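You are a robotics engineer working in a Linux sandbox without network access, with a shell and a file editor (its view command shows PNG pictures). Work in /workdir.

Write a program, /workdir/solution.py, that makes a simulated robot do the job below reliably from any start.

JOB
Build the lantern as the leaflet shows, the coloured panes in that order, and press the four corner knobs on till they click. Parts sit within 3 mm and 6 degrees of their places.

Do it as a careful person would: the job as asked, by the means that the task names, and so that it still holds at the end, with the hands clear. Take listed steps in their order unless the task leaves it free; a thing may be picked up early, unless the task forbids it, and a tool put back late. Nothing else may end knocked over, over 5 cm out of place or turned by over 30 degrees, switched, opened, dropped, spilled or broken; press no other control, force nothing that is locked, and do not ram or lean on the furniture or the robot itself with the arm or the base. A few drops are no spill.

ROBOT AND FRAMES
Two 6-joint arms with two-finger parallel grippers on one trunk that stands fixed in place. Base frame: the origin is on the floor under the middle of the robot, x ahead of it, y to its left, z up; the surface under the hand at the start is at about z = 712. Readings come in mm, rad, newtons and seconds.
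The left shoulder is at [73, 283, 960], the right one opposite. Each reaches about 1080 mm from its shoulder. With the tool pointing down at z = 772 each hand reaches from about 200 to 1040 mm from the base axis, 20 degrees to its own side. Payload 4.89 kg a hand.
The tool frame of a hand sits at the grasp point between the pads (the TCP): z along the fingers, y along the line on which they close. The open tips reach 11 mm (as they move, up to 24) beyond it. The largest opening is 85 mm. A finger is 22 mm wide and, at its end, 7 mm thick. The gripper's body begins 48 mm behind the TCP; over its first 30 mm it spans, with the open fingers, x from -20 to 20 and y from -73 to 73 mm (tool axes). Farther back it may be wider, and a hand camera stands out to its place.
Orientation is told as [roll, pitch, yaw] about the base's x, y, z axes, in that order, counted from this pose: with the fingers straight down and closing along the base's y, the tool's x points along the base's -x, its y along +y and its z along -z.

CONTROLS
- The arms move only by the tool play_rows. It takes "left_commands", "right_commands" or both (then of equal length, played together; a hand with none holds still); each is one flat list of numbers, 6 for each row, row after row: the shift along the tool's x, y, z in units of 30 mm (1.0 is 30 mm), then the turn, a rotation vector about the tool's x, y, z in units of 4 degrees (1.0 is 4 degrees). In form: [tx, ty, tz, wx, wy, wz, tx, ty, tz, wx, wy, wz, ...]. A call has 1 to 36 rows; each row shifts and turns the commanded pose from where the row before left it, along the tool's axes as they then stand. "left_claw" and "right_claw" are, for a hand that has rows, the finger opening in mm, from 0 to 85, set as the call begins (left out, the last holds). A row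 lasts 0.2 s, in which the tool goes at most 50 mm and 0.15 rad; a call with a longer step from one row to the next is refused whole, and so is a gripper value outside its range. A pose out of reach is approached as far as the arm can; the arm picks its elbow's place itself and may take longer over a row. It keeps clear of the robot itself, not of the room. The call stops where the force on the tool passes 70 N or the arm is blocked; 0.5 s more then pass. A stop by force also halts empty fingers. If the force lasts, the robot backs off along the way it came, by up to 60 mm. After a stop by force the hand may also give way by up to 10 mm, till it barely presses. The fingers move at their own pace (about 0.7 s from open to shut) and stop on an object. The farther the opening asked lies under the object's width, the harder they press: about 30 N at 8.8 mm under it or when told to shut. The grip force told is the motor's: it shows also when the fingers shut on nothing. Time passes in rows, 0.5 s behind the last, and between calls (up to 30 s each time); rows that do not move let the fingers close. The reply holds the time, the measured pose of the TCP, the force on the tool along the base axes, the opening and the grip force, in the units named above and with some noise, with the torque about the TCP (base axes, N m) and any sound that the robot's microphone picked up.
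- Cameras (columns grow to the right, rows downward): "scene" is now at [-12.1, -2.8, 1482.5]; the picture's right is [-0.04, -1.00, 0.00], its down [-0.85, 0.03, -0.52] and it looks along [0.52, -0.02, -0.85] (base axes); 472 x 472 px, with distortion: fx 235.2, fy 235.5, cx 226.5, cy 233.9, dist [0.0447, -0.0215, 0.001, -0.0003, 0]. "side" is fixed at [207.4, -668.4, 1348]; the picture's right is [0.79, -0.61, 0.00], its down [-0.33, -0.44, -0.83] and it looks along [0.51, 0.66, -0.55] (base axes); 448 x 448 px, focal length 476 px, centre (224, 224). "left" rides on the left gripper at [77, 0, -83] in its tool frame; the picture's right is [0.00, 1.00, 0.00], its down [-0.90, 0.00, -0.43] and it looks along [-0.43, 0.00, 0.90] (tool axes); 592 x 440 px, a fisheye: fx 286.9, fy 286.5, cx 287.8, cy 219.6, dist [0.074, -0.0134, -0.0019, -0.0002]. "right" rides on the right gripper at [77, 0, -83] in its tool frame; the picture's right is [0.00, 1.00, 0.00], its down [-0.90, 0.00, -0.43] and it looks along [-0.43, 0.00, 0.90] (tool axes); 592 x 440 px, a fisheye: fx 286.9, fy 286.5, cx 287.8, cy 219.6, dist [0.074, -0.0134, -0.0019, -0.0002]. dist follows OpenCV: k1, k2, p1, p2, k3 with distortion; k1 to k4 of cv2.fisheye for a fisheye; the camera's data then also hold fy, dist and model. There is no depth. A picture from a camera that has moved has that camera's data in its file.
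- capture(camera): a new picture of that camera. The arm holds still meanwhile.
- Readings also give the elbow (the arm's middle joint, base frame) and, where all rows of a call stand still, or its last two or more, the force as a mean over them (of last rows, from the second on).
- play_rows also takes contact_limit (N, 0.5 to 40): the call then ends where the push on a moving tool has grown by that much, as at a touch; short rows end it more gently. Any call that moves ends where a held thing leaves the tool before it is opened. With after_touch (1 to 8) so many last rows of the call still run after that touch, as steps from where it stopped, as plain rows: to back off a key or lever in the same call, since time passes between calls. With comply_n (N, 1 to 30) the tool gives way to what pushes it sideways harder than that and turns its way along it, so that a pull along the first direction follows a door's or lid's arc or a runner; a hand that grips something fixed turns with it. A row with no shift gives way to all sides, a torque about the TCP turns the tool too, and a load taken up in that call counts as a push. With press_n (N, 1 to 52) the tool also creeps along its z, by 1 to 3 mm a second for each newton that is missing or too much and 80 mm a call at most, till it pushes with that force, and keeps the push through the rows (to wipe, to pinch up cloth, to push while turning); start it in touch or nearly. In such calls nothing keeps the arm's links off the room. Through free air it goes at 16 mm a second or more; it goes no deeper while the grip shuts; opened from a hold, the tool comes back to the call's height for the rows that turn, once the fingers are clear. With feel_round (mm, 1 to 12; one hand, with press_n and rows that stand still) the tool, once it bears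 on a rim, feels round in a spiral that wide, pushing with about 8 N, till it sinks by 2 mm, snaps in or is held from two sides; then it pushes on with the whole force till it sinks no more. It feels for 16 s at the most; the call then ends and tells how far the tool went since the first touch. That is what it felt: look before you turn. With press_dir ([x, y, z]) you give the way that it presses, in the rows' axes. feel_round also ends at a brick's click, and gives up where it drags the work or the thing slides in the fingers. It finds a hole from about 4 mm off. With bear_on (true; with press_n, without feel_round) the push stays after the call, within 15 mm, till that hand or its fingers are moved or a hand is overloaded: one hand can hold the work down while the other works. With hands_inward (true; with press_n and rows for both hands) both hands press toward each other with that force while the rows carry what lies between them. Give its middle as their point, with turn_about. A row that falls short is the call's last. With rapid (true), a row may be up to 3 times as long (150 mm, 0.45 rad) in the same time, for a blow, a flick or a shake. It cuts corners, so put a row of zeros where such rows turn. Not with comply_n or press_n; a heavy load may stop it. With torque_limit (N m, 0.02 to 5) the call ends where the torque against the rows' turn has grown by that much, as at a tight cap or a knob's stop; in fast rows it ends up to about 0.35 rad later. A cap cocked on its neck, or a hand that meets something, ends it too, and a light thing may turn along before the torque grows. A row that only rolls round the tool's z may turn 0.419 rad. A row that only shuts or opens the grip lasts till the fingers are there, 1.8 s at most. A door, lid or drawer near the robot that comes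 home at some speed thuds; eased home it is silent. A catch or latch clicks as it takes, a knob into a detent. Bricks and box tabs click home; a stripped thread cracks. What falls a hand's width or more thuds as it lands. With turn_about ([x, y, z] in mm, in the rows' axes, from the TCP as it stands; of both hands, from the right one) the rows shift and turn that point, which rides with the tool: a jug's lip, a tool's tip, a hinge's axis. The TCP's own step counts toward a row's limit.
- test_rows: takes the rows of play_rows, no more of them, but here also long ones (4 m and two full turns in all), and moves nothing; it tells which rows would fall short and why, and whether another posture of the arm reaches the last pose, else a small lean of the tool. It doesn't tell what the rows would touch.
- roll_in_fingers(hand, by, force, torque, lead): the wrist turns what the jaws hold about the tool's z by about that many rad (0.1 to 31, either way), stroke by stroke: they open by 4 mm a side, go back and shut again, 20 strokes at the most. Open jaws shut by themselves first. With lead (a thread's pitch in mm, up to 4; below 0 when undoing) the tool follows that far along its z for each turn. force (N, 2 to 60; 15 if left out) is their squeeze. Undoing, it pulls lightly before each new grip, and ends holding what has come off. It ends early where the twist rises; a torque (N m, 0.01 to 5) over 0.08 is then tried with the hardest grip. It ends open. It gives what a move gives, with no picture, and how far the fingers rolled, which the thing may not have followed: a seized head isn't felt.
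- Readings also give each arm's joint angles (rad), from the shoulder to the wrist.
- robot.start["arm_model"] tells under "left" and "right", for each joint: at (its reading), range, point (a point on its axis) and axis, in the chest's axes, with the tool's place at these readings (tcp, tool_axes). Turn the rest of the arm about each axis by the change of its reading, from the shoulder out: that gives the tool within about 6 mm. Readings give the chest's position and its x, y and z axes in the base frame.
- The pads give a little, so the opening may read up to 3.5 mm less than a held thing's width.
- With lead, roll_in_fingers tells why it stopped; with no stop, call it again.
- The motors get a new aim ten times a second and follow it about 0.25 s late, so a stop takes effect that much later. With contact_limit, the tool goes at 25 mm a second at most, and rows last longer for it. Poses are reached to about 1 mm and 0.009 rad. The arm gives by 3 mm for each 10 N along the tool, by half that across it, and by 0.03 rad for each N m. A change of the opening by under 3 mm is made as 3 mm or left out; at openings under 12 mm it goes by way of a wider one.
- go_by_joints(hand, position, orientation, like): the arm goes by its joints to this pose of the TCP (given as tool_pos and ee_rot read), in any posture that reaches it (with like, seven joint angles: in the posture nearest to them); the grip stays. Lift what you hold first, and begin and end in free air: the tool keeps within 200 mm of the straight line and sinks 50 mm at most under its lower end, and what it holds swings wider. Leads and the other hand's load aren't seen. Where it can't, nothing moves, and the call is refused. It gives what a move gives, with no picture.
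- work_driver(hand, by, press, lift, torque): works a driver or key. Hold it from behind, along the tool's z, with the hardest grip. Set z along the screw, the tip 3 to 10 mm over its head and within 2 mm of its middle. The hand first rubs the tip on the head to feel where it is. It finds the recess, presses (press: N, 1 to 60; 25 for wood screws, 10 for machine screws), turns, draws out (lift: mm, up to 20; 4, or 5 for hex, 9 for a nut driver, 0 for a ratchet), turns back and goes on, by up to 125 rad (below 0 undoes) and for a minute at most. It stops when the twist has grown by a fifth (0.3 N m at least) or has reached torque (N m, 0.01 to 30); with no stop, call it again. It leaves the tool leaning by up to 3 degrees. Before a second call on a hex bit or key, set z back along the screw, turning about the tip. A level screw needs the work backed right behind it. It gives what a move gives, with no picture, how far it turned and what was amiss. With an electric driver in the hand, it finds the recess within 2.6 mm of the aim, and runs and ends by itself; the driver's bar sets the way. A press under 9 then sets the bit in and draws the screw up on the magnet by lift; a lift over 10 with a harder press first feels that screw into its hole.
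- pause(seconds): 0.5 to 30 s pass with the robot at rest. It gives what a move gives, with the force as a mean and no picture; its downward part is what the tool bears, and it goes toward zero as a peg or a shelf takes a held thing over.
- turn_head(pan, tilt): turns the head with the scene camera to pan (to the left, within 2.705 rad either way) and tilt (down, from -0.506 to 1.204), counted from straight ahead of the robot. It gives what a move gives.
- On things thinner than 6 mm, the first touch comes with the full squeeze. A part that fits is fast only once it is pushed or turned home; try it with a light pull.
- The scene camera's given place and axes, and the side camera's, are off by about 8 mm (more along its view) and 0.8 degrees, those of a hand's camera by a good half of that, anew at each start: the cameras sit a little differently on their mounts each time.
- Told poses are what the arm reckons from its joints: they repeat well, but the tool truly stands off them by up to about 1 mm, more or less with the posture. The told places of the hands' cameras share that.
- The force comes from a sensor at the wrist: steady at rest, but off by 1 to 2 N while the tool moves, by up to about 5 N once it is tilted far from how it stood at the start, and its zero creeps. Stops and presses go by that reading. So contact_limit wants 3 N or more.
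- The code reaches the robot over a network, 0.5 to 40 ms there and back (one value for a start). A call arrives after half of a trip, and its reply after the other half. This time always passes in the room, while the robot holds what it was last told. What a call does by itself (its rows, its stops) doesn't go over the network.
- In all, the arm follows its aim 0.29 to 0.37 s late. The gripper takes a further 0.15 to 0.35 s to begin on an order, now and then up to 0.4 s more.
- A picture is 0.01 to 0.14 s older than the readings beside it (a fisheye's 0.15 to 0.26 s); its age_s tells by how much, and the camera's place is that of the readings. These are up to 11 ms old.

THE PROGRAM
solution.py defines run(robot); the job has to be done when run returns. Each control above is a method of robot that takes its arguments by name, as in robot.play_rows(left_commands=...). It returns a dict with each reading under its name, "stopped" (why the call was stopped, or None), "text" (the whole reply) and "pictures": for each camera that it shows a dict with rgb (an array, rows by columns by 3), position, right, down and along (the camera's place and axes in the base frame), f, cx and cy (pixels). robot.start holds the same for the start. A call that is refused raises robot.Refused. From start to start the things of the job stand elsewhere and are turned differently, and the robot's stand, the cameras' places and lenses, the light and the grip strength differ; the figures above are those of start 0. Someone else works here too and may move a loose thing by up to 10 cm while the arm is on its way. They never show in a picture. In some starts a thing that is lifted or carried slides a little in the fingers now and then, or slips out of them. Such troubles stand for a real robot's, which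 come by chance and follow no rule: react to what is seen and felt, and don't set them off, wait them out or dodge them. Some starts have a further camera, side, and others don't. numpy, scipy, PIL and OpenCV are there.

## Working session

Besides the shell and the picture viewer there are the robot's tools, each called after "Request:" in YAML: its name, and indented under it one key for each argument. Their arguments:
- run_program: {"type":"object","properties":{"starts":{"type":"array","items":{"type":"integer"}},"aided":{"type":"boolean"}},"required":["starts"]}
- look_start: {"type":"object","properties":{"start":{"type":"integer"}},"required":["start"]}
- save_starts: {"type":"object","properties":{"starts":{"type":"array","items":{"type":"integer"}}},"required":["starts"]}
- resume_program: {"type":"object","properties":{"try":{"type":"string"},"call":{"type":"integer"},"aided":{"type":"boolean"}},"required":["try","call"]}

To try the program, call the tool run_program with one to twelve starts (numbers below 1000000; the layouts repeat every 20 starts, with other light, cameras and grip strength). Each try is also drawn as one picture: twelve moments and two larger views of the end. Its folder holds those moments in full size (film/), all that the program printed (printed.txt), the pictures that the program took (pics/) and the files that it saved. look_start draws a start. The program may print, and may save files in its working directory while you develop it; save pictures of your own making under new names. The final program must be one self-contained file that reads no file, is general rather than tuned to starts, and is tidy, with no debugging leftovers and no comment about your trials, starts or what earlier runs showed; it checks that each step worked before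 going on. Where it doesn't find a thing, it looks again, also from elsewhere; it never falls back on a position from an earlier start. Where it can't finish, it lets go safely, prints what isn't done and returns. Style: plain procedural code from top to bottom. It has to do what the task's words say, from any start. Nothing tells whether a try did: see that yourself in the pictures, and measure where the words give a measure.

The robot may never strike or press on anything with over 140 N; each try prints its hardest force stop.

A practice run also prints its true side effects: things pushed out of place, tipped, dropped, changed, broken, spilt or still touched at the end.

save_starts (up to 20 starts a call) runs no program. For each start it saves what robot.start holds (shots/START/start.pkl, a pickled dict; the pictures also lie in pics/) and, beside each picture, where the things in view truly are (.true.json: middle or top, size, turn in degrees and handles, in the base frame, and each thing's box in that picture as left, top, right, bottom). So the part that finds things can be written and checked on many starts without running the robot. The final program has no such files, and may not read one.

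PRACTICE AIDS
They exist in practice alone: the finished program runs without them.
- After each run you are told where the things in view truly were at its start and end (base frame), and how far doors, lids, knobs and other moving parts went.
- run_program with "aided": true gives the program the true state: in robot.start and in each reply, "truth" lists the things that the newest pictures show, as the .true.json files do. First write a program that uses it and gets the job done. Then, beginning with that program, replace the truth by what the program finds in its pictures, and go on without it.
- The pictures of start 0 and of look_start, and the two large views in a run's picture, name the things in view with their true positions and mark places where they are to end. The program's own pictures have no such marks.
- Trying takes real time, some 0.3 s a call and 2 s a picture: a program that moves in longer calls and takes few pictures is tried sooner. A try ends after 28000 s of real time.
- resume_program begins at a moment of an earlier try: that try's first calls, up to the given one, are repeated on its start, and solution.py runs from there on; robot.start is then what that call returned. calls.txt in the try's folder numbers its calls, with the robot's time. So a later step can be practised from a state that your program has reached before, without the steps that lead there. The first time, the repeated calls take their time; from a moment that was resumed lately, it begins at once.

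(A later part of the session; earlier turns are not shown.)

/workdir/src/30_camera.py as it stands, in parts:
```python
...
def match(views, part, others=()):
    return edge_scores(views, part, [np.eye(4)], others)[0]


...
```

View /workdir/view/m043.png

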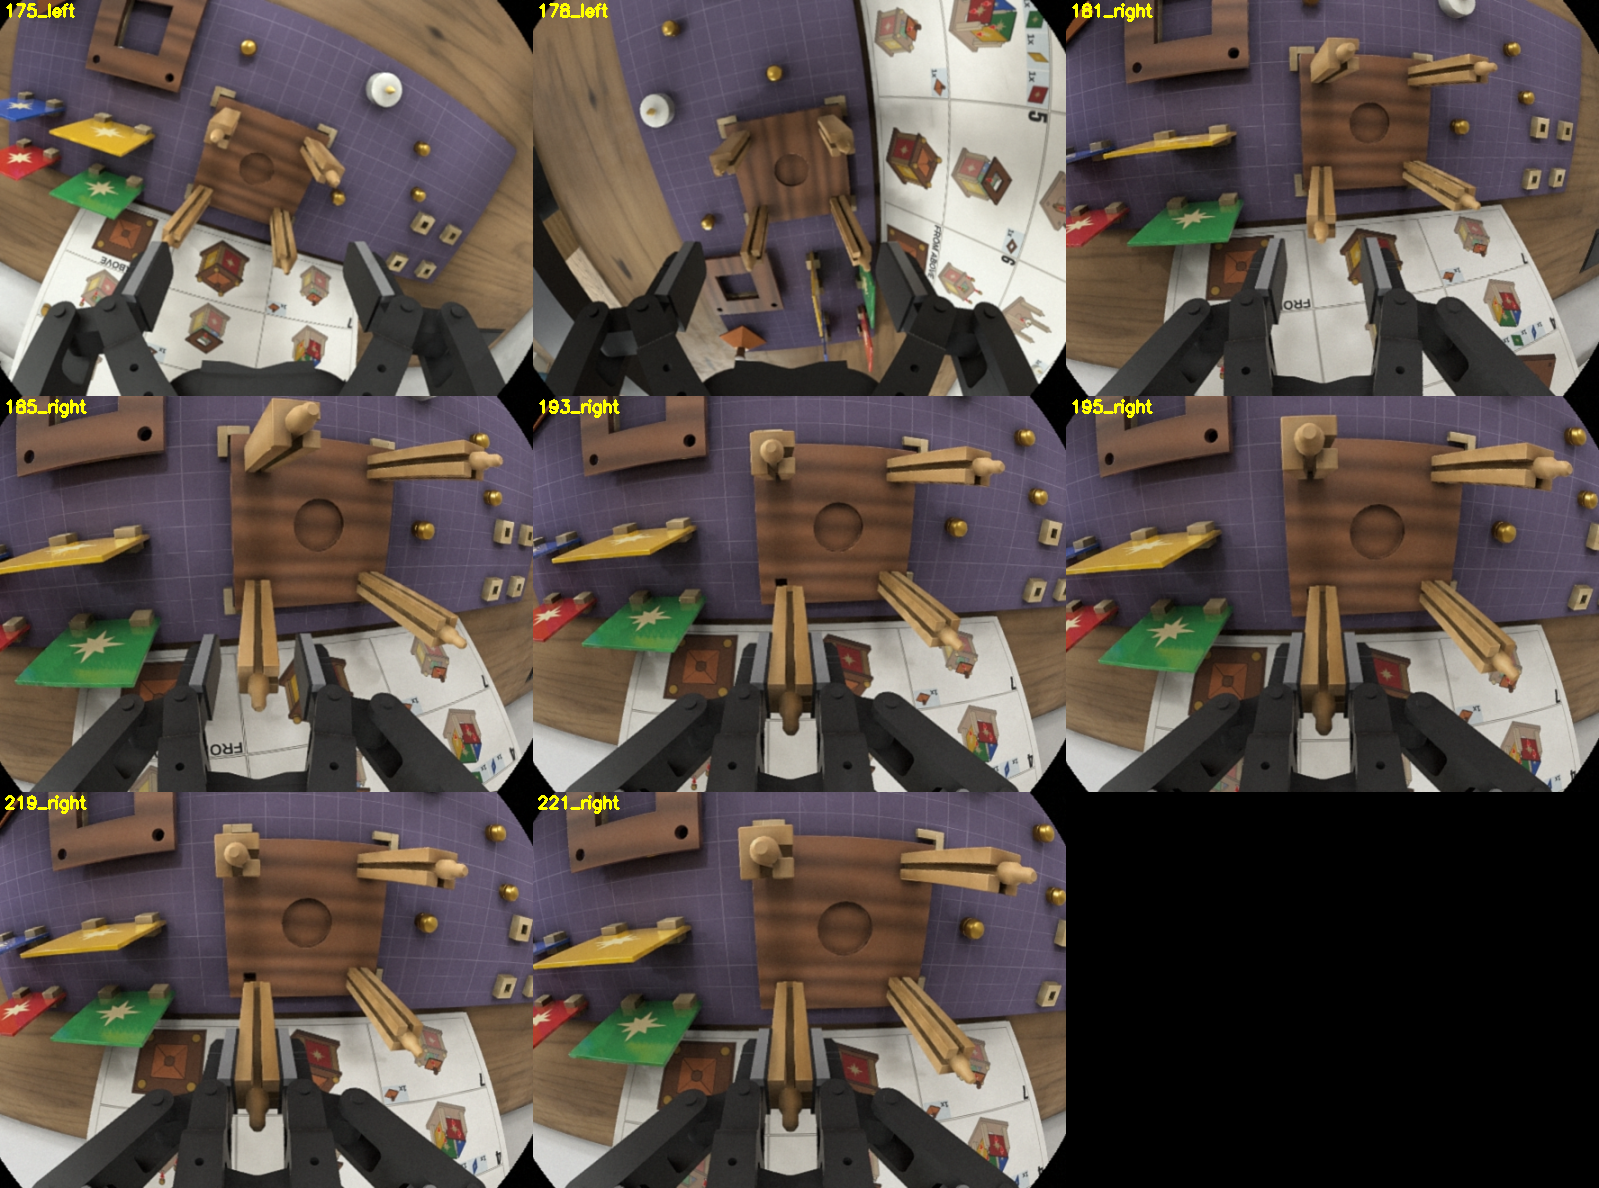

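```bash
cd /workdir; awk -F'[][]' '$2>=1975 && $2<=2262' runs/043_start106/log.txt | grep -v probe | cut -c1-190
```

```text
[1990]  seated [-0.26 -0.8   0.19] [ 1.  -0.3 -0.2]
[1993]  check post 0.29 [-0.64  0.69  0.19  0.22  0.52 -0.39]
[1995]  lantern [-0.21  0.58 -1.01 -0.04  0.02  0.04] [606.  -50.1 732.7  -0.2   0.1   1.1] [0.63, 0.58, 0.65, 0.47]
[1995]  check post 0.38 [-0.36  0.5   0.31  0.22  0.13  0.16]
[1997]  lantern [-0.52  0.15  0.57 -0.    0.01  0.19] [605.5 -49.9 733.2  -0.2   0.1   1.3] [0.58, 0.26, 0.29, 0.27]
[1997]  check post 0.54 [-0.5  -0.91  0.4   0.33 -0.32  0.16]
[1997] MARK post t 3033.1 cpu 254
[1999]  lantern [ 0.49 -0.35  0.01 -0.41  0.12 -0.2 ] [606.  -50.3 733.2  -0.6   0.2   1.1] [0.55, 0.54, 0.51, 0.59, 0.64]
[1999]   stands [652.6  -1.8] 0.67 1.65
[1999]   stands [557.6  -3.7] 0.72 1.68
[1999]   stands [559.4 -98.7] 0.62 0.94
[1999]   stands [654.4 -96.8] 0.67 0.97
[1999] take light right 0.1 [464.5  53.2 747.8   0.    0.   44.5] -> [606.1 -50.  758.5  -0.6   0.2   1.1]
[2003]  loose light [0.96, 0.88] [466.6  53.6 717.9   0.1  -0.3  -0.6] 0.28
[2006]  loose light [0.96, 0.88] [466.6  53.8 717.8   0.3   0.1  -1.6] 0.29
[2009]  gripped 38.1 3.8 [ 0.34  0.16 -0.62] -0.26 0.14
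[2014]  held light 0.78 [0.79, 0.71] [ 0.2   0.05  0.64 -0.38  1.03  0.  ]
[2014]  lantern [ 0.21  0.21  0.19  0.22 -0.15  0.08] [606.2 -50.  733.4  -0.4   0.    1.2] [0.47, 0.29, 0.39, 0.36, 0.35]
[2016]  held light 0.74 [0.76, 0.68] [ 0.18  0.07  0.69 -0.43  1.02  0.  ]
[2016]  lantern [ 0.04 -0.   -0.14 -0.02  0.    0.06] [606.2 -50.  733.3  -0.4   0.    1.2] [0.35, -0.01, 0.37, 0.38, -0.01]
[2020]   half [ 0.09  0.67 -2.87]
[2023]   half [ 0.09  0.11 -2.87]
[2027]   half [-0.12  0.25 -2.96]
[2031]   half [-0.36 -0.04 -2.86]
[2035]   half [-0.43 -0.09 -2.87]
[2042]  held light 0.77 [0.79, 0.71] [-0.07  0.03  0.06  0.08  3.06 -0.01]
[2042]  lantern [ 0.14  0.13  0.07  0.04 -0.09  0.05] [606.4 -49.9 733.3  -0.3  -0.    1.3] [0.41, 0.26, 0.38, 0.46, 0.0]
[2044]  held light 0.75 [0.77, 0.7] [-0.02  0.04 -0.01  0.21  3.17 -0.01]
[2044]  lantern [-0.28  0.04 -0.04  0.04  0.16  0.01] [606.1 -49.9 733.3  -0.3   0.1   1.3] [0.36, 0.03, 0.27, 0.47, 0.0]
[2048]   half [-0.24 -0.31 -1.98]
[2052]   half [ 0.26  0.19 -1.98]
[2056]   half [-0.97  0.39 -1.98]
[2060]   half [-1.64  0.19 -2.08]
[2064]   half [ 1.66  0.33 -1.98]
[2069]  seated [ 0.59  1.4  -1.08] [ 0.3  0.2 -0.2]
[2072]  check light 0.83 [-1.13  0.62 -0.16  0.08  0.28 -0.07]
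[2072] MARK light t 3130.4 cpu 260
[2075]  lantern [-0.51  0.74 -0.15  0.35 -0.1  -0.64] [605.6 -49.1 733.2   0.    0.    0.7] [0.63, 0.71, 0.75, 0.69, 0.69, 0.68]
[2075]   stands [652.5  -1.1] 0.73 0.54
[2075]   stands [557.5  -2.2] 0.75 0.22
[2075]   stands [558.6 -97.2] 0.7 0.48
[2075]   stands [653.6 -96.1] 0.69 0.63
[2075] take blue pane right 1.3 [ 611.1 -354.2  796.8    0.     0.    90.3] -> [605.   -1.7 812.1   0.    0.    0.7]
[2078]  loose blue pane [0.08, 0.64] [ 612.  -353.3  718.    -3.8   -0.2   90.2] 3.78
[2081]  loose blue pane [0.71, 0.4] [ 612.2 -353.5  717.7   -3.8   -0.3   90.2] 3.79
[2084]  gripped 2.8 28.6 [-0.29  0.11 -0.6 ] -0.34 -0.3
[2088]  held blue pane 0.87 [0.87, 0.79] [-0.1  -0.02 -0.08 -0.06 -0.23 -0.15]
[2088]  lantern [ 0.47 -0.45 -0.76  0.22 -0.12  0.03] [606.  -49.6 732.4   0.3  -0.1   0.7] [0.66, 0.78, 0.7, 0.68, 0.68, 0.69]
[2090]  held blue pane 0.87 [0.87, 0.79] [ 0.   -0.01 -0.17 -0.07 -0.16 -0.15]
[2090]  lantern [-0.4  -0.29  0.14 -0.    0.04 -0.06] [605.6 -49.9 732.5   0.3  -0.1   0.6] [0.67, 0.92, 0.7, 0.71, 0.66, 0.71]
[2096]  seated [-0.92  0.4   1.09] [0.1 0.3 0.1]
[2099]  check blue pane 0.9 [-0.01  0.98  0.13  0.19  0.03  0.36]
[2099] MARK blue t 3175.4 cpu 264
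[2102]  lantern [-0.46  0.83  0.47 -0.26  0.06  0.02] [605.2 -49.1 733.   -0.    0.    0.6] [0.66, 0.64, 0.66, 0.76, 0.76, 0.78, 0.7]
[2102]   stands [652.1  -1. ] 0.66 0.2
[2102]   stands [557.1  -2.1] 0.76 0.18
[2102]   stands [558.2 -97.1] 0.77 0.51
[2102]   stands [653.2 -96. ] 0.69 0.2
[2102] take green pane right 1.1 [ 680.6 -218.8  796.6    0.     0.    89.9] -> [652.7 -48.5 811.9   0.    0.   90.6]
[2104]  loose green pane [0.41, 0.59] [ 673.5 -211.2  718.     1.6   -0.1   90.1] 1.64
[2104] take green pane right 1.1 [ 673.5 -211.2  796.9    0.     0.    90.1] -> [652.7 -48.5 811.9   0.    0.   90.6]
[2106]  loose green pane [0.48, 0.59] [ 678.9 -219.   717.9   -1.5    0.2   90.2] 1.54
[2106] take green pane right 1.1 [ 678.9 -219.   796.8    0.     0.    90.2] -> [652.7 -48.5 811.9   0.    0.   90.6]
[2108]  loose green pane [0.52, 0.6] [ 674.2 -211.9  718.     1.    -0.3   90.1] 1.07
[2114]   stray green pane [ 689.  -219.5] [48.98 13.76] 0.66 [ 681.8 -219.7  717.8    3.9   -0.2  -89.6] 3.95
[2114] found green pane 0.66 [ 681.8 -219.7  717.8    3.9   -0.2  -89.6]
[2114] TRUE green pane [678.0, -220.0, 763.0] -90.0 4 EST [ 678.67 -219.51  762.66]
[2114]    tilt 3.95
[2114] AGAIN green pane
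[2114] take green pane right 1.1 [ 681.8 -219.7  796.7    0.     0.    90.4] -> [652.7 -48.5 811.9   0.    0.   90.6]
[2116]  loose green pane [0.72, 0.65] [ 682.  -218.6  717.9    3.9    0.2  -89.9] 3.89
[2119]  loose green pane [0.74, 0.43] [ 682.1 -218.5  717.9    3.9    0.2  -89.9] 3.93
[2122]  gripped 2.8 28.7 [-0.06 -0.44 -0.22] -0.28 0.11
[2126]  held green pane 0.76 [0.76, 0.68] [ 0.01  0.08  0.28 -0.11 -0.17 -0.13]
[2126]  lantern [ 0.07  0.37 -0.21  0.21 -0.12  0.15] [605.2 -48.7 732.8   0.2  -0.1   0.8] [0.63, 0.63, 0.88, 0.71, 0.66, 0.54, 0.72]
[2128]  held green pane 0.77 [0.77, 0.69] [ 0.11  0.09  0.3  -0.11 -0.25 -0.14]
[2128]  lantern [-0.18  0.4  -0.01 -0.05  0.01 -0.01] [605.  -48.3 732.8   0.2  -0.1   0.8] [0.65, 0.66, 0.94, 0.72, 0.7, 0.64, 0.69]
[2134]  seated [-0.48  0.01  0.79] [0.7 0.6 0.2]
[2137]  check green pane 0.86 [-0.    0.2   0.11 -0.31 -0.    0.06]
[2137] MARK green t 3244.3 cpu 281
[2139]  lantern [ 0.62 -0.64  0.21 -0.03  0.07  0.03] [605.7 -48.9 733.    0.1  -0.    0.8] [0.63, 0.71, 0.5, 0.68, 0.75, 0.82, 0.7, 0.58]
[2139]   stands [652.5  -0.7] 0.51 0.35
[2139]   stands [557.5  -2.1] 0.68 0.28
[2139]   stands [558.9 -97.1] 0.75 0.26
[2139]   stands [653.9 -95.7] 0.7 0.18
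[2139] take yellow pane left 0.6 [ 610.6 -219.2  796.7    0.     0.   -89.7] -> [606.3 -96.6 811.8   0.1  -0.    0.8]
[2144]  loose yellow pane [0.08, 0.72] [ 602.4 -226.3  718.     1.5    0.2   90.4] 1.53
[2144] take yellow pane left 0.6 [ 602.4 -226.3  797.     0.     0.   -89.7] -> [606.3 -96.6 811.8   0.1  -0.    0.8]
[2146]  loose yellow pane [0.76, 0.75] [ 605.1 -232.7  718.4   -0.6    4.3   90.1] 4.3
[2149]  loose yellow pane [0.76, 0.66] [ 605.6 -233.6  718.2   -0.8    4.9   89.7] 4.92
[2153]  gripped 3.1 29.1 [ 5.48  0.2  -0.51] 0.64 -0.02
[2157]  held yellow pane 0.77 [0.77, 0.72] [ 0.85  0.12  8.34 -0.2  -0.22 -0.01]
[2157]  lantern [-1.51 -0.25  0.07  0.06  0.11 -0.1 ] [604.2 -49.2 733.1   0.2   0.1   0.7] [0.64, 0.73, 0.47, 0.75, 0.71, 0.79, 0.85, 0.69]
[2159]  held yellow pane 0.77 [0.77, 0.72] [ 0.86  0.13  8.33 -0.19 -0.25 -0.03]
[2159]  lantern [-0.12 -0.12 -0.38 -0.11  0.03  0.  ] [604.  -49.3 732.7   0.1   0.1   0.7] [0.68, 0.7, 0.53, 0.76, 0.73, 0.84, 0.93, 0.66]
[2165]  seated [ 0.53 -0.59 72.81] [ 2.   0.6 -0.1]
[2168]  seated [ 0.63 -0.89 72.71] [1.3 0.2 0.7]
[2172]  seated [ 2.56  0.37 28.2 ] [6.  0.4 0.3]
[2175]  seated [11.06 -0.28  3.4 ] [5.2 0.9 0.1]
[2178]  check yellow pane 0.8 [-0.    0.02  0.06 -0.04 -0.02  0.38]
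[2178] MARK yellow t 3319.1 cpu 286
[2180]  lantern [-0.05 -0.15 -0.25  0.16 -0.03  0.26] [604.  -49.5 732.4   0.2   0.1   1. ] [0.47, 0.84, 0.06, 0.41, 0.58, 0.08, 0.59, 0.13, 0.05]
[2180]   stands [650.7  -1.2] 0.41 0.94
[2180]   stands [555.7  -2.8] 0.6 0.45
[2180]   stands [557.3 -97.8] 0.07 0.19
[2180]   stands [652.3 -96.1] 0.16 1.07
[2182]  lantern [ 0.33 -0.66 -0.5  -0.3   0.03 -0.22] [604.3 -50.1 731.9  -0.1   0.1   0.8] [0.53, 0.69, 0.66, 0.14, 0.73, -0.03, 0.72, 0.51, 0.05]
[2182]   stands [651.2  -2. ] 0.13 0.21
[2182]   stands [557.5 -98.2] 0.04 1.13
[2182]   stands [652.5 -97. ] 0.47 1.3
[2184]  lantern [ 0.05  0.04  0.23  0.24 -0.11  0.11] [604.4 -50.1 732.2   0.2   0.    0.9] [0.41, 0.8, 0.06, 0.09, 0.49, 0.15, 0.55, 0.12, 0.35]
[2184]   stands [651.2  -1.8] 0.09 0.62
[2184]   stands [557.6 -98.3] 0.17 1.0
[2184]   stands [652.6 -96.8] 0.09 0.94
[2184] STRAYED 0.61 [651.2  -1.8 732.3   0.2   0.    0.9] [652.4  -3.  737.6   0.5  14.8   1.1]
[2184] STRAYED 0.53 [ 557.6  -98.3  732.    -0.2   -0.  -179.1] [ 554.2  -98.4  737.9   -0.5   14.1 -179.6]
[2184] STRAYED 0.57 [652.6 -96.8 732.   -0.    0.2 -89.1] [652.5 -97.6 737.8 -15.7   0.1 -90.7]
[2184] take blue pane right 0.5 [603.7  -2.6 811.3   0.    0.    0.9] -> [ 682.1 -218.5  796.9    0.     0.    90.1]
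[2189]  loose blue pane [0.95, 0.87] [603.3  -2.9 734.   -0.1  -0.    0.3] 0.15
[2192]  loose blue pane [0.89, 0.82] [603.4  -3.2 734.   -0.2  -0.2   0.4] 0.25
[2195]  gripped 2.8 28.8 [ 0.65 -0.03 -0.68] 0.39 0.35
[2198]   !! None {'heard': 'thud'}
[2200]  held blue pane 0.72 [0.72, 0.71] [ 0.51  0.04  0.23 -0.12 -0.27 -0.03]
[2200]  lantern [ 0.45 -1.69 -0.12 -0.01  0.01  0.05] [ 680.5 -219.   717.9   -0.     0.   -89.8] [0.8]
[2202]  held blue pane 0.78 [0.78, 0.76] [ 0.55  0.11 -0.   -0.29 -0.43 -0.15]
[2202]  lantern [ 0.36  0.09 -0.08 -0.    0.01  0.02] [ 680.6 -219.3  717.8   -0.     0.   -89.8] [0.76]
[2211]  seated [-0.73 -0.37  0.67] [ 0.3 -0.4  0.2]
[2219]   stray blue pane [ 693.1 -218.5] [50. 18.] 0.7 [ 680.7 -219.4  718.1    0.4    0.1   90.7] 0.42
[2219] found blue pane 0.72 [ 680.9 -219.4  717.9   -0.8   -0.2  -90. ]
[2219] TRUE blue pane [680.0, -220.0, 763.0] -90.0 1 EST [ 681.53 -219.2   762.93]
[2219]    tilt 0.81
[2219] take yellow pane right 0.4 [605.1 -97.6 811.    0.    0.    0.9] -> [ 612.2 -353.5  796.9    0.     0.    90.2]
[2221]  loose yellow pane [0.08, 0.34] [ 602.7 -101.2  734.    -0.7   -0.7 -179.4] 0.97
[2227]   stray yellow pane [613.2 -89.5] [40.31 16.05] 0.29 [ 650.9 -106.1  770.8   45.   -62.   -42.9] 70.63
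[2227]   stray yellow pane [ 697.5 -184.4] [11. 10.] 0.14 [ 681.6 -220.7  811.   178.2    5.   -87. ] 174.66
[2227]   stray yellow pane [624.9 -59. ] [9.22 5.11] 0.34 [654.6 -98.  765.8  58.2 -45.6 -47.3] 68.35
[2227]   stray yellow pane [606.7 -97.4] [45.68 21.4 ] 0.49 [ 620.  -129.   827.9  162.1  -17.4  179.9] 155.26
[2227] found yellow pane 0.49 [ 620.  -129.   827.9  162.1  -17.4  179.9]
[2227] TRUE yellow pane [606.0, -116.0, 789.0] -2.0 25 EST [ 607.22 -115.14  787.07]
[2227]    tilt 155.26
[2227] take green pane right 0.9 [651.9 -49.3 811.1   0.    0.   90.9] -> [ 612.2 -353.5  796.9    0.     0.    90.2]
[2231]  loose green pane [0.23, 0.3] [652.2 -49.2 734.   -0.7  -0.3 -89.8] 0.73
[2237]   stray green pane [670.7 -46.9] [45. 17.] 0.66 [ 661.7  -89.   780.9   92.6   72.9 -176.9] 90.77
[2237]   stray green pane [684.  -50.8] [44.66 42.18] 0.63 [670.1 -44.  730.1  -2.2   1.3 -89.5] 2.54
[2237] found green pane 0.63 [670.1 -44.  730.1  -2.2   1.3 -89.5]
[2237] TRUE green pane [662.0, -51.0, 778.0] -90.0 14 EST [671.8  -44.93 775.06]
[2237]    tilt 2.54
[2243]   stray post [634.9 -57. ] [67.81 23.85] 0.63 [597.9 -91.1 756.1  90.    0.3 153.8] 90.03
[2243] found post 0.63 [597.9 -91.1 756.1  90.    0.3 153.8]
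[2249]   stray post [625.6 -53.7] [67.46 30.58] 0.59 [598.1 -91.3 756.2  90.    0.1 153.8] 90.0
[2249]   stray post [582.2  -6.8] [20. 16.] 0.58 [598.1 -91.3 756.2  89.9  -0.  153.8] 89.95
[2249]   stray post [690.3  -3.4] [14.29  4.25] 0.45 [597.8 -91.5 756.5  93.5   2.8 151.8] 93.49
[2249]   stray post [631.6 -42.2] [70.64 28.1 ] 0.59 [598.1 -91.3 756.2  90.    0.1 153.8] 89.99
[2249]   stray post [569.2 -19.8] [13. 11.] 0.59 [598.1 -91.3 756.2  90.    0.1 153.8] 90.0
[2249] found post 0.59 [598.1 -91.3 756.2  90.    0.1 153.8]
[2249] TRUE post [619.0, -48.0, 757.0] 154.0 90 EST [619.48 -47.79 756.23]
[2249]    tilt 90.0
[2249] AGAIN post
[2249] NOWAY post [598.1 -91.3 756.2  90.    0.1 153.8]
[2249] relay post [448.9 250.6 736.    0.    0.   58. ]
[2249] take post left 7.6 [534.6 -99.3 816.4   0.5 -14.1   0.4] -> [ 448.9  250.6  816.9   -0.    -0.  -122. ]
[2253]  loose post [0.24, 0.1] [ 555.   -99.2  738.7   -0.2   14.5 -179.6] 14.51
[2261]   stray post [580.8 -89.4] [37. 23.] 0.67 [ 555.3  -98.2  740.2   -9.6   14.8 -179.1] 17.61
[2261] found post 0.67 [ 555.3  -98.2  740.2   -9.6   14.8 -179.1]
[2261] TRUE post [542.0, -107.0, 787.0] 178.0 17 EST [ 543.18 -106.46  786.47]
[2261]    tilt 17.61
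[2261] AGAIN post
[2261] NOWAY post [598.1 -91.3 756.2  90.    0.1 153.8]
```

```bash
cd /workdir; cat src/30_camera.py | sed -n 95,260p; cat src/60_survey.py
```

```text
    points, tangents = points[seen], tangents[seen]
    along = unit(project(view, carry(place, points + 0.1 * tangents)) - project(view, carry(place, points)))
    return points, along[:, ::-1] * (1, -1)


def nearest_edges(view, pixels, normals, span):
    """Offset along the normal to the best edge within a span of pixels, and that edge's contrast."""
    steps = np.arange(-span - 1.5, span + 1.6, 0.5)
    line = pixels[:, None] + steps[None, :, None] * normals[:, None]
    aside = normals[:, None, ::-1] * (1, -1)
    profile = sum(sample(view.image, line + k * aside, cv2.INTER_CUBIC) for k in (-1, 0, 1)) / 3
    slope = np.linalg.norm(profile[:, 4:] + profile[:, 3:-1] - profile[:, 1:-3] - profile[:, :-4], axis=2) / 3
    before, here, after = slope[:, :-2], slope[:, 1:-1], slope[:, 2:]
    offsets = steps[3:-3] + 0.25 * (before - after) / np.minimum(before - 2 * here + after, -1e-6)
    merit = np.sqrt(here) * ((here >= before) & (here > after)) * np.exp(-(steps[3:-3] / span) ** 2)
    best = np.arange(len(pixels)), merit.argmax(axis=1)
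    found = merit[best] > 0
    return np.where(found, offsets[best], 0), np.where(found, here[best], 0)


def crowded(pixels, normals):
    """Which edge points have a parallel edge so close that the two blur into one."""
    pairs = cKDTree(pixels).query_pairs(3.0, output_type="ndarray")
    a, b = pairs.T
    gap = np.abs(np.sum((pixels[a] - pixels[b]) * normals[a], axis=1))
    close = (np.abs(np.sum(normals[a] * normals[b], axis=1)) > 0.95) & (gap > 0.9) & (gap < 2.6)
    return np.isin(np.arange(len(pixels)), pairs[close])


def edge_equations(view, part, others, span):
    """The part's edge points, how their offsets in the picture change as they move, the offsets and weights."""
    points, normals = outline(view, part, others)
    spots = carry(place_in(view, part), points)
    if len(spots) == 0:
        return spots, spots, np.zeros(0), np.zeros(0)
    pixels = project(view, spots)
    offsets, contrast = nearest_edges(view, pixels, normals, span)
    pulls = np.stack([np.sum((project(view, spots + 0.01 * axis) - pixels) * normals, axis=1) / 0.01
                      for axis in np.eye(3)], 1)
    weights = contrast ** 2 / (contrast ** 2 + 36) / (1 + (offsets / (0.25 * span)) ** 2) ** 2
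    return spots, pulls, offsets, weights * np.where(crowded(pixels, normals), 0.15, 1.0)


def levers(frame, spots, pulls):
    local = pulls @ frame[:3, :3]
    return np.c_[local, np.cross(carry(inverse(frame), spots), local)]


def loose(parts, spread, expected=None, pivot=np.eye(4)):
    """A rigid group for fit(): its first part is expected at a pose, give or take a spread.

    The spread is in mm and degrees along the axes of the pivot, a frame that rides on that part.
    """
    expected = parts[0].pose if expected is None else expected
    spread = np.r_[spread[:3], np.radians(spread[3:])]
    return SimpleNamespace(parts=parts, expected=expected @ pivot, pivot=pivot, spread=spread)


def move_together(parts, new_pose):
    change = new_pose @ inverse(parts[0].pose)
    for part in parts:
        part.pose = change @ part.pose


def fit(views, groups, others=(), spans=(5, 4, 3, 2, 2, 2), mount_too=False):
    """Moves groups of parts, and the camera on its mount if asked, until their edges lie on the pictures'."""
    hand = views[0].hand
    spreads = [group.spread for group in groups] + [MOUNT_SPREAD] * mount_too
    stiffness = np.concatenate(spreads) ** -2.0
    for span in spans:
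        strain = [step_between(group.parts[0].pose @ group.pivot, group.expected) for group in groups]
        strain += [step_between(world.mount[hand], world.told_mount[hand])] * mount_too
        matrix, vector = np.diag(stiffness), stiffness * np.concatenate(strain)
        for view, (i, group) in itertools.product(views, enumerate(groups)):
            for part in group.parts:
                spots, pulls, offsets, weights = edge_equations(view, part, others, span)
                rows = np.zeros((len(spots), len(stiffness)))
                rows[:, 6 * i:6 * i + 6] = levers(place_in(view, group.parts[0]) @ group.pivot, spots, pulls)
                if mount_too:
                    rows[:, -6:] = -levers(eye(view), spots, pulls)
                matrix += rows.T @ (rows * weights[:, None])
                vector += rows.T @ (offsets * weights)
        steps = np.linalg.solve(matrix, vector).reshape(-1, 6)
        for group, step in zip(groups, steps):
            move_together(group.parts, group.parts[0].pose @ group.pivot @ small_move(step) @ inverse(group.pivot))
        if mount_too:
            world.mount[hand] = world.mount[hand] @ small_move(steps[-1])


def edge_flow(view):
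    """Per pixel the doubled angle of the colour gradient, as a vector that saturates with contrast."""
    if view.flow is None:
        smooth = cv2.GaussianBlur(view.image, (0, 0), 0.8)
        gx, gy = (cv2.Sobel(smooth, cv2.CV_32F, *order) / 8 for order in ((1, 0), (0, 1)))
        xx, xy, yy = (gx * gx).sum(2), (gx * gy).sum(2), (gy * gy).sum(2)
        view.flow = np.dstack([xx - yy, 2 * xy]) / (xx + yy + 36)[..., None]
    return view.flow


def edge_scores(views, part, moves, others=()):
    """How well the part's edges meet the pictures' (up to 1) after each of some moves in its own frame."""
    total, count = np.zeros(len(moves)), 0
    for view in views:
        points, normals = outline(view, part, others)
        points, normals = points[::len(points) // 250 + 1], normals[::len(points) // 250 + 1]
        if len(points):
            spots = carry_each(place_in(view, part) @ np.array(moves), points)
            doubled = np.c_[normals[:, 0] ** 2 - normals[:, 1] ** 2, 2 * normals[:, 0] * normals[:, 1]]
            total += np.sum(sample(edge_flow(view), project(view, spots)) * doubled, axis=(1, 2))
            count += len(points)
    return total / max(count, 20)


def match(views, part, others=()):
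    return edge_scores(views, part, [np.eye(4)], others)[0]


def spread_of(reach, step):
    return step * np.arange(-round(reach / step), round(reach / step) + 1)


def shifts(xs=(0,), ys=(0,), zs=(0,)):
    moves = np.tile(np.eye(4), (len(xs) * len(ys) * len(zs), 1, 1))
    moves[:, :3, 3] = block(xs, ys, zs)
    return moves


def best_pose(views, part, starts, moves, others=(), by_colour=0.0):
    """Puts the part at the start pose and move that suit the pictures best; returns the score."""
    results = []
    for start in starts:
        part.pose = start
        scores = edge_scores(views, part, moves, others)
        if by_colour:
            scores += by_colour * tint_shares(views, part, moves, others)
        results.append((scores.max(), start @ moves[scores.argmax()]))
    score, part.pose = max(results, key=lambda result: result[0])
    return score


# ---------------------------------------------------------------- getting to know the table

OVERVIEWS = ((20, 1000, 0), (-30, 975, 55), (110, 975, 0), (40, 975, -45))


def begin(robot):
    world.robot, world.reply, world.parts, world.sounds = robot, robot.start, [], ""
    world.bumps, world.setbacks, world.random = 0, 0, np.random.default_rng(0)
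    world.aim, world.shoulder, world.told_mount, world.mount, world.board_colour = {}, {}, {}, {}, {}
    for hand in HANDS:
        world.aim[hand] = tool_of(hand)
        world.shoulder[hand] = np.add(robot.start["chest position"], robot.start["arm_model"][hand]["point"][0])
        world.told_mount[hand] = inverse(tool_of(hand)) @ camera_pose(robot.start["pictures"][hand])
        world.mount[hand] = world.told_mount[hand]


def find_board(views):
    """Finds the board that the kit is laid out on; tells whether the pictures show it."""
    found = patches(views, "board", (0,), (pose((650, 0, 0)), np.array([400, 750])))
    if not found or found[0][1][0] < 250 or found[0][1][1] < 80:
        return False
    world.board = pose(found[0][0][:3, 3], wrap(yaw_of(found[0][0]) + 90, 180))
    return True


def find_base(views):
    """Looks for the base in each picture alone, as the cameras do not yet agree. Unlike the frame, it has no window."""
    adopt([(score * tint_share([view], part), part)
           for view in views for score, part in candidates([view], "base", work_area())], 0.5)


def measure_board(views):
    board = new_part("board", world.board)
    best_pose(views, board, [board.pose], shifts(spread_of(12, 2), spread_of(12, 2)))
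    fit(views, [loose([board], (5, 5, 0.1, 0.01, 0.01, 1))], spans=(4, 3, 2, 2))
    note('board', P(world.board), P(board.pose), match(views, board))
    world.board = board.pose


def work_area():
    """The board and a wide margin round it."""
    return world.board @ pose((-10, 0, 0)), BOARD + (150, 160)


def overview(back=20.0, height=1000.0, swing=0.0):
    """Pictures of the whole board from high up, two by each hand."""
    views = []
    for hand, aside in (("left", 150), ("right", -260), ("left", 350), ("right", -50)):
        place = pose(world.board[:3, 3] + (-back, aside, 0), swing if hand == "left" else -swing) @ TOOL_DOWN
        if go(hand, at_height(place, height), claw=85, rest=1):
            views.append(look(hand))
    return views


def calibrate(hand, far_views):
    """Finds how the camera really sits on the hand, from pictures of the base at different attitudes."""
    base = the("base")
    ahead = bearing(hand, base.pose[:3, 3])
    stances = ((0, 0, ahead), (ahead + 70, 12, ahead), (ahead, 22, ahead + 60), (ahead, 22, ahead - 60),
               (ahead - 70, 12, ahead))
    views = [look_at(hand, base.pose[:3, 3], yaw, 875, lean, towards, 22) for yaw, lean, towards in stances]
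    views, seen = [view for view in views if view], []
    for view in views:
        guess = new_part("base", base.pose)
        best_pose([view], guess, [base.pose], shifts(spread_of(20, 2), spread_of(20, 2), spread_of(16, 4)))
        fit([view], [loose([guess], (10, 10, 10, 2, 2, 3))])
        if match([view], guess) > 0.5:
            seen.append((view, inverse(eye(view)) @ guess.pose))
    if len(seen) < 3:
        raise Unfinished(f"the {hand} camera could not be calibrated on the base")

    def disagreement(steps):
        place, mount = base.pose @ small_move(steps[:6]), world.told_mount[hand] @ small_move(steps[6:])
        gaps = [step_between(place, view.tool @ mount @ relative) * (1, 1, 1, 60, 60, 60) for view, relative in seen]
        return np.concatenate([*gaps, 0.3 * steps[6:] / MOUNT_SPREAD])

    steps = least_squares(disagreement, np.zeros(12), loss="soft_l1").x
    base.pose, world.mount[hand] = base.pose @ small_move(steps[:6]), world.told_mount[hand] @ small_move(steps[6:])
    views = [view for view, _ in seen] + [view for view in far_views if view.hand == hand]
    level = at_height(upright(base.pose), BOARD_Z + BASE_HEIGHT)
    groups = [loose([base], (5, 5, 1, 0.2, 0.2, 2), level), loose([new_part("pads", np.eye(4), hand)], [1e-3] * 6)]
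    fit(views, groups, spans=(5, 5, 4, 3, 2, 2), mount_too=True)
    note('calibrated', hand, len(seen), D(world.told_mount[hand], world.mount[hand]), P(base.pose))
    return views[:1]


def survey():
    """Finds the board, calibrates both cameras on the base and finds the parts."""
    views = [make_view(hand, world.robot.start["pictures"][hand]) for hand in HANDS]
    for x in (None, 550, 700):
        for hand, y in (("left", 200), ("right", -300)) if x else ():
            move(hand, pose((x, y, 1050)) @ TOOL_DOWN, rest=1)
            views.append(look(hand))
        if find_board(views):
            break
    else:
        raise Unfinished("the board is not in sight")
    for stance in OVERVIEWS:
        views += overview(*stance)
        find_board(views)
        find_base(views)
        if parts_named("base"):
            break
    else:
        raise Unfinished("the lantern's base is not in sight")
    base = the("base")
    base.built = True
    world.parts.append(new_part("leaflet", upright(base.pose)))
    for hand in HANDS[::-1]:
        views += calibrate(hand, views)
        base.holder.pose = the("leaflet").pose = upright(base.pose)
    find_board(views)
    measure_board(views)
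    for name in KIT:
        add_missing(name, views)
    for name in KIT:
        search(name)


def add_missing(name, views):
    if is_missing(name):
        adopt(candidates(views, name, (world.board, BOARD - 8) if name == "post" else work_area()), 0.27)


def nearest_hand(point):
    return min(HANDS, key=lambda hand: np.linalg.norm(point - world.shoulder[hand]))


def inspect(name, place, doubted=None, again=True):
    """Looks closely, from three sides, at a place where a part may lie in any attitude.

    A known part that is in doubt counts as an obstacle until the pictures are taken, and is forgotten then.
    """
    floor = lantern_top() if place[2, 3] > UP_HIGH else BOARD_Z
    spot = at_height(place, np.clip(place[2, 3], floor + 10, floor + 30))[:3, 3]
    hand, height = nearest_hand(spot), floor + (152 if name.split()[-1] in HOLDERS else 127)
    yaws = bearing(hand, spot) + world.random.uniform(-20, 20) + np.array([70, 0, -70])
    views = [view for yaw in yaws if (view := look_at(hand, spot, yaw, height, 8, yaw, 24))]
    world.parts = [part for part in world.parts if part is not doubted]
    known = len(parts_named(name))
    for i, view in enumerate(views): keep(f'{name}_i{i}', view)
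    if len(views) > 1:
        find_close(views, name, (pose(spot, yaw_of(world.board)), np.array([130, 130])))
    for part in parts_named(name)[known:]:
        if again and has_fallen(part) and apart(centre_of(part), place) > 55:
            inspect(name, centre_of(part), part, False)


def search(name):
    """Looks over the table, from ever different places, until all parts of a name are known."""
    for stance in OVERVIEWS:
        if is_missing(name):
            for hand in HANDS:
                call_up(hand)
            views = overview(*stance)
            for i, view in enumerate(views): keep(f'{name}_o{i}', view)
            for other in KIT:
                add_missing(other, views)
            for place, _ in stray_patches(views, name, work_area())[:5]:
                if is_missing(name):
                    inspect(name, place)


def look_again(part):
    """Looks for a part that may no longer be where it was known to be, first round that place."""
    inspect(part.name, centre_of(part), part)
    search(part.name)
```

```bash
cd /workdir; python3 - <<'P'
import re,glob,collections
import numpy as np
tot=collections.Counter(); rows=[]
for f in sorted(glob.glob('runs/*/log.txt')):
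    run=f.split('/')[1]
    if int(run[:3])<14 or run.startswith('043'): continue
    cur=None; seq=[]
    def flush():
        if seq:
            tot[cur]+=1
            if len(seq)>1: rows.append((run,cur,list(seq)))
        seq.clear()
    for l in open(f):
        m=re.match(r'\[(\d+)\] +(\S+) ?(.*)',l)
        if not m: continue
        c,k,r=m.groups()
        if k=='held': flush(); cur=re.match(r'([a-z ]+?) -?\d',r).group(1).split()[-1]
        if k=='seated': seq.append(c+':'+re.sub(r' +',' ',r))
    flush()
print(tot)
for r in rows: print(r)
P
```

```text
Counter({'pane': 215, 'post': 186, 'knob': 140, 'light': 44, 'frame': 38, 'roof': 24})
('015_start0', 'pane', ['222:False [0.05 0.09 2.84] [-0.3 -0.5 1.1]', '224:False [0.15 0.14 2.83] [ 0.2 -0.9 1.2]', '226:False [0.29 0.17 2.73] [ 0.2 -1.3 1. ]', '228:False [ 0.52 -0.13 2.83] [-2.1 -3.9 12.2]'])
('018_start3', 'pane', ['362:False [-0.28 0.92 10.81] [-1.1 0. 1.3]', '365:False [-0.12 0.62 9.31] [ 0.2 -0.1 1.4]', '368:False [-0.18 1.02 8.71] [ 0.3 -0.2 1.6]', '371:False [-0.04 1.06 7.91] [ 1.2 -0.6 1. ]'])
('018_start3', 'pane', ['384:False [-0.19 0.36 11.11] [-0.4 0. 0.9]', '387:False [-0.19 0.56 9.71] [-0.5 -0.2 1.1]', '390:False [0.07 0.76 8.41] [ 0.5 -0.3 0.7]', '393:False [0.81 0.79 7.61] [ 1.4 -0.3 1.1]'])
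('018_start3', 'pane', ['593:False [1.22 0.07 9.23] [0.4 0.3 1.1]', '596:False [0.88 0.37 7.93] [0.5 0.1 1. ]', '599:False [0.8 0.22 7.03] [0.8 0.3 0.9]', '602:False [0.7 0.27 6.53] [1. 0.9 2.2]'])
('018_start3', 'pane', ['628:False [1.19 0.65 8.8 ] [1.3 0.3 0.3]', '631:False [ 0.95 -0.21 7.5 ] [1.6 1. 0.2]', '634:False [ 0.59 -0. 6.59] [0.6 0.7 1.2]', '637:False [1.09 0.48 5.59] [1.3 0. 0.8]'])
('018_start3', 'pane', ['755:False [ 1.24 -0.23 7.82] [0.8 0.8 1.5]', '758:False [ 1.17 -0.11 7.02] [0.7 0.6 1. ]', '761:False [ 1.08 -0.09 6.52] [0.4 0.9 1.5]', '764:False [1.1 0.01 6.22] [0.3 0.6 1.5]'])
('021_start29', 'pane', ['538:False [-1.87 0.64 4. ] [ 0.2 -0.4 1.1]', '540:False [-1.97 0.34 3.9 ] [ 0.1 -0.7 1.7]', '542:False [-1.77 0.47 3.8 ] [-0.1 -1.2 1.3]', '544:False [-2.1 0.97 3.8 ] [-1.2 -1.5 13.7]'])
('021_start34', 'pane', ['186:False [0.86 0.66 8.96] [ 0.2 -0.2 0. ]', '189:False [0.17 0.89 7.86] [ 0.8 -0.5 1.3]', '192:False [0.01 1.17 7.15] [ 0.1 -0.2 0.9]', '195:False [-0.07 1.11 6.75] [-0.8 -0.7 2. ]'])
('021_start34', 'pane', ['1124:False [ 0.06 -0.35 7.37] [ 0. -0.7 1.7]', '1127:False [ 0.26 -0.85 6.67] [ 0.2 -1.5 0.9]', '1130:False [-0.08 -1. 6.18] [ 0.4 -1.4 1.9]', '1133:False [ 0.46 -0.85 3.97] [-0.1 -0.6 0.8]'])
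('021_start37', 'pane', ['379:False [0.83 1.33 9.19] [ 0.9 -1.2 1. ]', '382:False [0.77 1.53 8.88] [ 1. -1.5 1.2]', '385:False [0.67 1.43 7.98] [ 0.7 -1.4 1.7]', '388:False [0.74 1.45 7.89] [ 1.3 -1.7 2.3]'])
('021_start37', 'pane', ['401:False [2.04 0.37 9.54] [ 0.6 -1.2 0.7]', '404:False [1.79 0.66 8.59] [ 1.9 -1.5 1.2]', '407:False [2.04 0.82 8.54] [ 2.2 -1.5 1.3]', '410:False [2.07 0.78 8.46] [ 2.7 -1.2 1.6]'])
('021_start37', 'pane', ['423:False [2.06 0.42 8.98] [ 0.6 -1.2 0.5]', '426:False [1.69 0.54 8.68] [ 1.8 -1.2 0.6]', '429:False [1.63 0.93 8.16] [ 1.4 -1.5 1.6]', '432:False [1.68 0.78 7.88] [ 1.8 -1.4 1.4]'])
('021_start37', 'pane', ['491:False [1.92 0.32 9.01] [ 1.5 -1.1 1.3]', '494:False [1.91 0.73 8.31] [ 0.8 -1.7 0.5]', '497:False [1.95 0.46 7.71] [ 1.8 -2.2 0.4]', '500:False [1.99 0.49 7.51] [ 2.2 -1.2 0.5]'])
('021_start37', 'pane', ['513:False [2.06 0.91 8.1 ] [ 0.9 -0.9 0.7]', '516:False [1.92 1.04 7.4 ] [ 0.5 -1.8 1.3]', '519:False [1.7 1.1 7.1] [ 1.4 -1.6 0.6]', '522:False [1.79 1.07 6.8 ] [ 1.4 -1.5 0.4]'])
('021_start37', 'pane', ['535:False [1.76 0.54 7.87] [ 0.8 -1.8 0.7]', '538:False [1.56 0.78 7.57] [ 1.6 -2.4 1.2]', '541:False [1.7 0.97 7.57] [ 0.9 -2.4 1. ]', '544:False [1.74 0.92 7.17] [ 1.8 -2. 0.6]'])
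('021_start37', 'pane', ['619:False [1.82 0.69 8.06] [ 1.5 -1.2 0.4]', '622:False [2.02 0.89 7.96] [ 0.9 -1.3 1.3]', '625:False [1.87 0.82 7.76] [ 1.3 -2.3 0.6]', '628:False [1.51 1.01 7.06] [ 2.1 -1.9 1.7]'])
('021_start37', 'pane', ['641:False [1.8 0.44 8.64] [ 2.3 -1.4 1.4]', '644:False [1.66 0.63 7.93] [ 1.2 -1.7 1.3]', '647:False [1.86 0.87 7.53] [ 1.1 -1.8 2. ]', '650:False [1.87 0.99 7.33] [ 1.9 -2.1 1. ]'])
('022_start45', 'frame', ['289:False [-0.41 0.73 5.72] [-0.2 0.4 2.1]', '292:False [-0.64 0.69 6.02] [-0.7 0.1 1.9]', '295:False [-0.01 0.48 5.39] [-0.4 0. 2.6]', '297:False [-0.71 0.19 5.32] [-0.2 0.6 2.5]'])
('027_start58', 'frame', ['366:False [0.73 1.03 4.77] [ 0. -0.3 0. ]', '368:False [0.96 1.73 1.37] [-0.2 -1.2 0.1]'])
('035_start106', 'pane', ['241:[ 1.68 0.67 13.98] [0.9 1.7 1.5]', '244:[ 0.77 -0.42 1.26] [1.1 0. 0. ]'])
('035_start93', 'pane', ['286:[ 0.19 -0.19 8.48] [ 0.6 -1.3 0.6]', '289:[ 0.1 -0.15 8.08] [ 0.3 -1.4 1.1]', '292:[ 0.35 -0.21 7.48] [ 0.8 -1.4 1.6]', '295:[ 0.25 -0.19 7.18] [ 0.4 -1.9 1.8]'])
```

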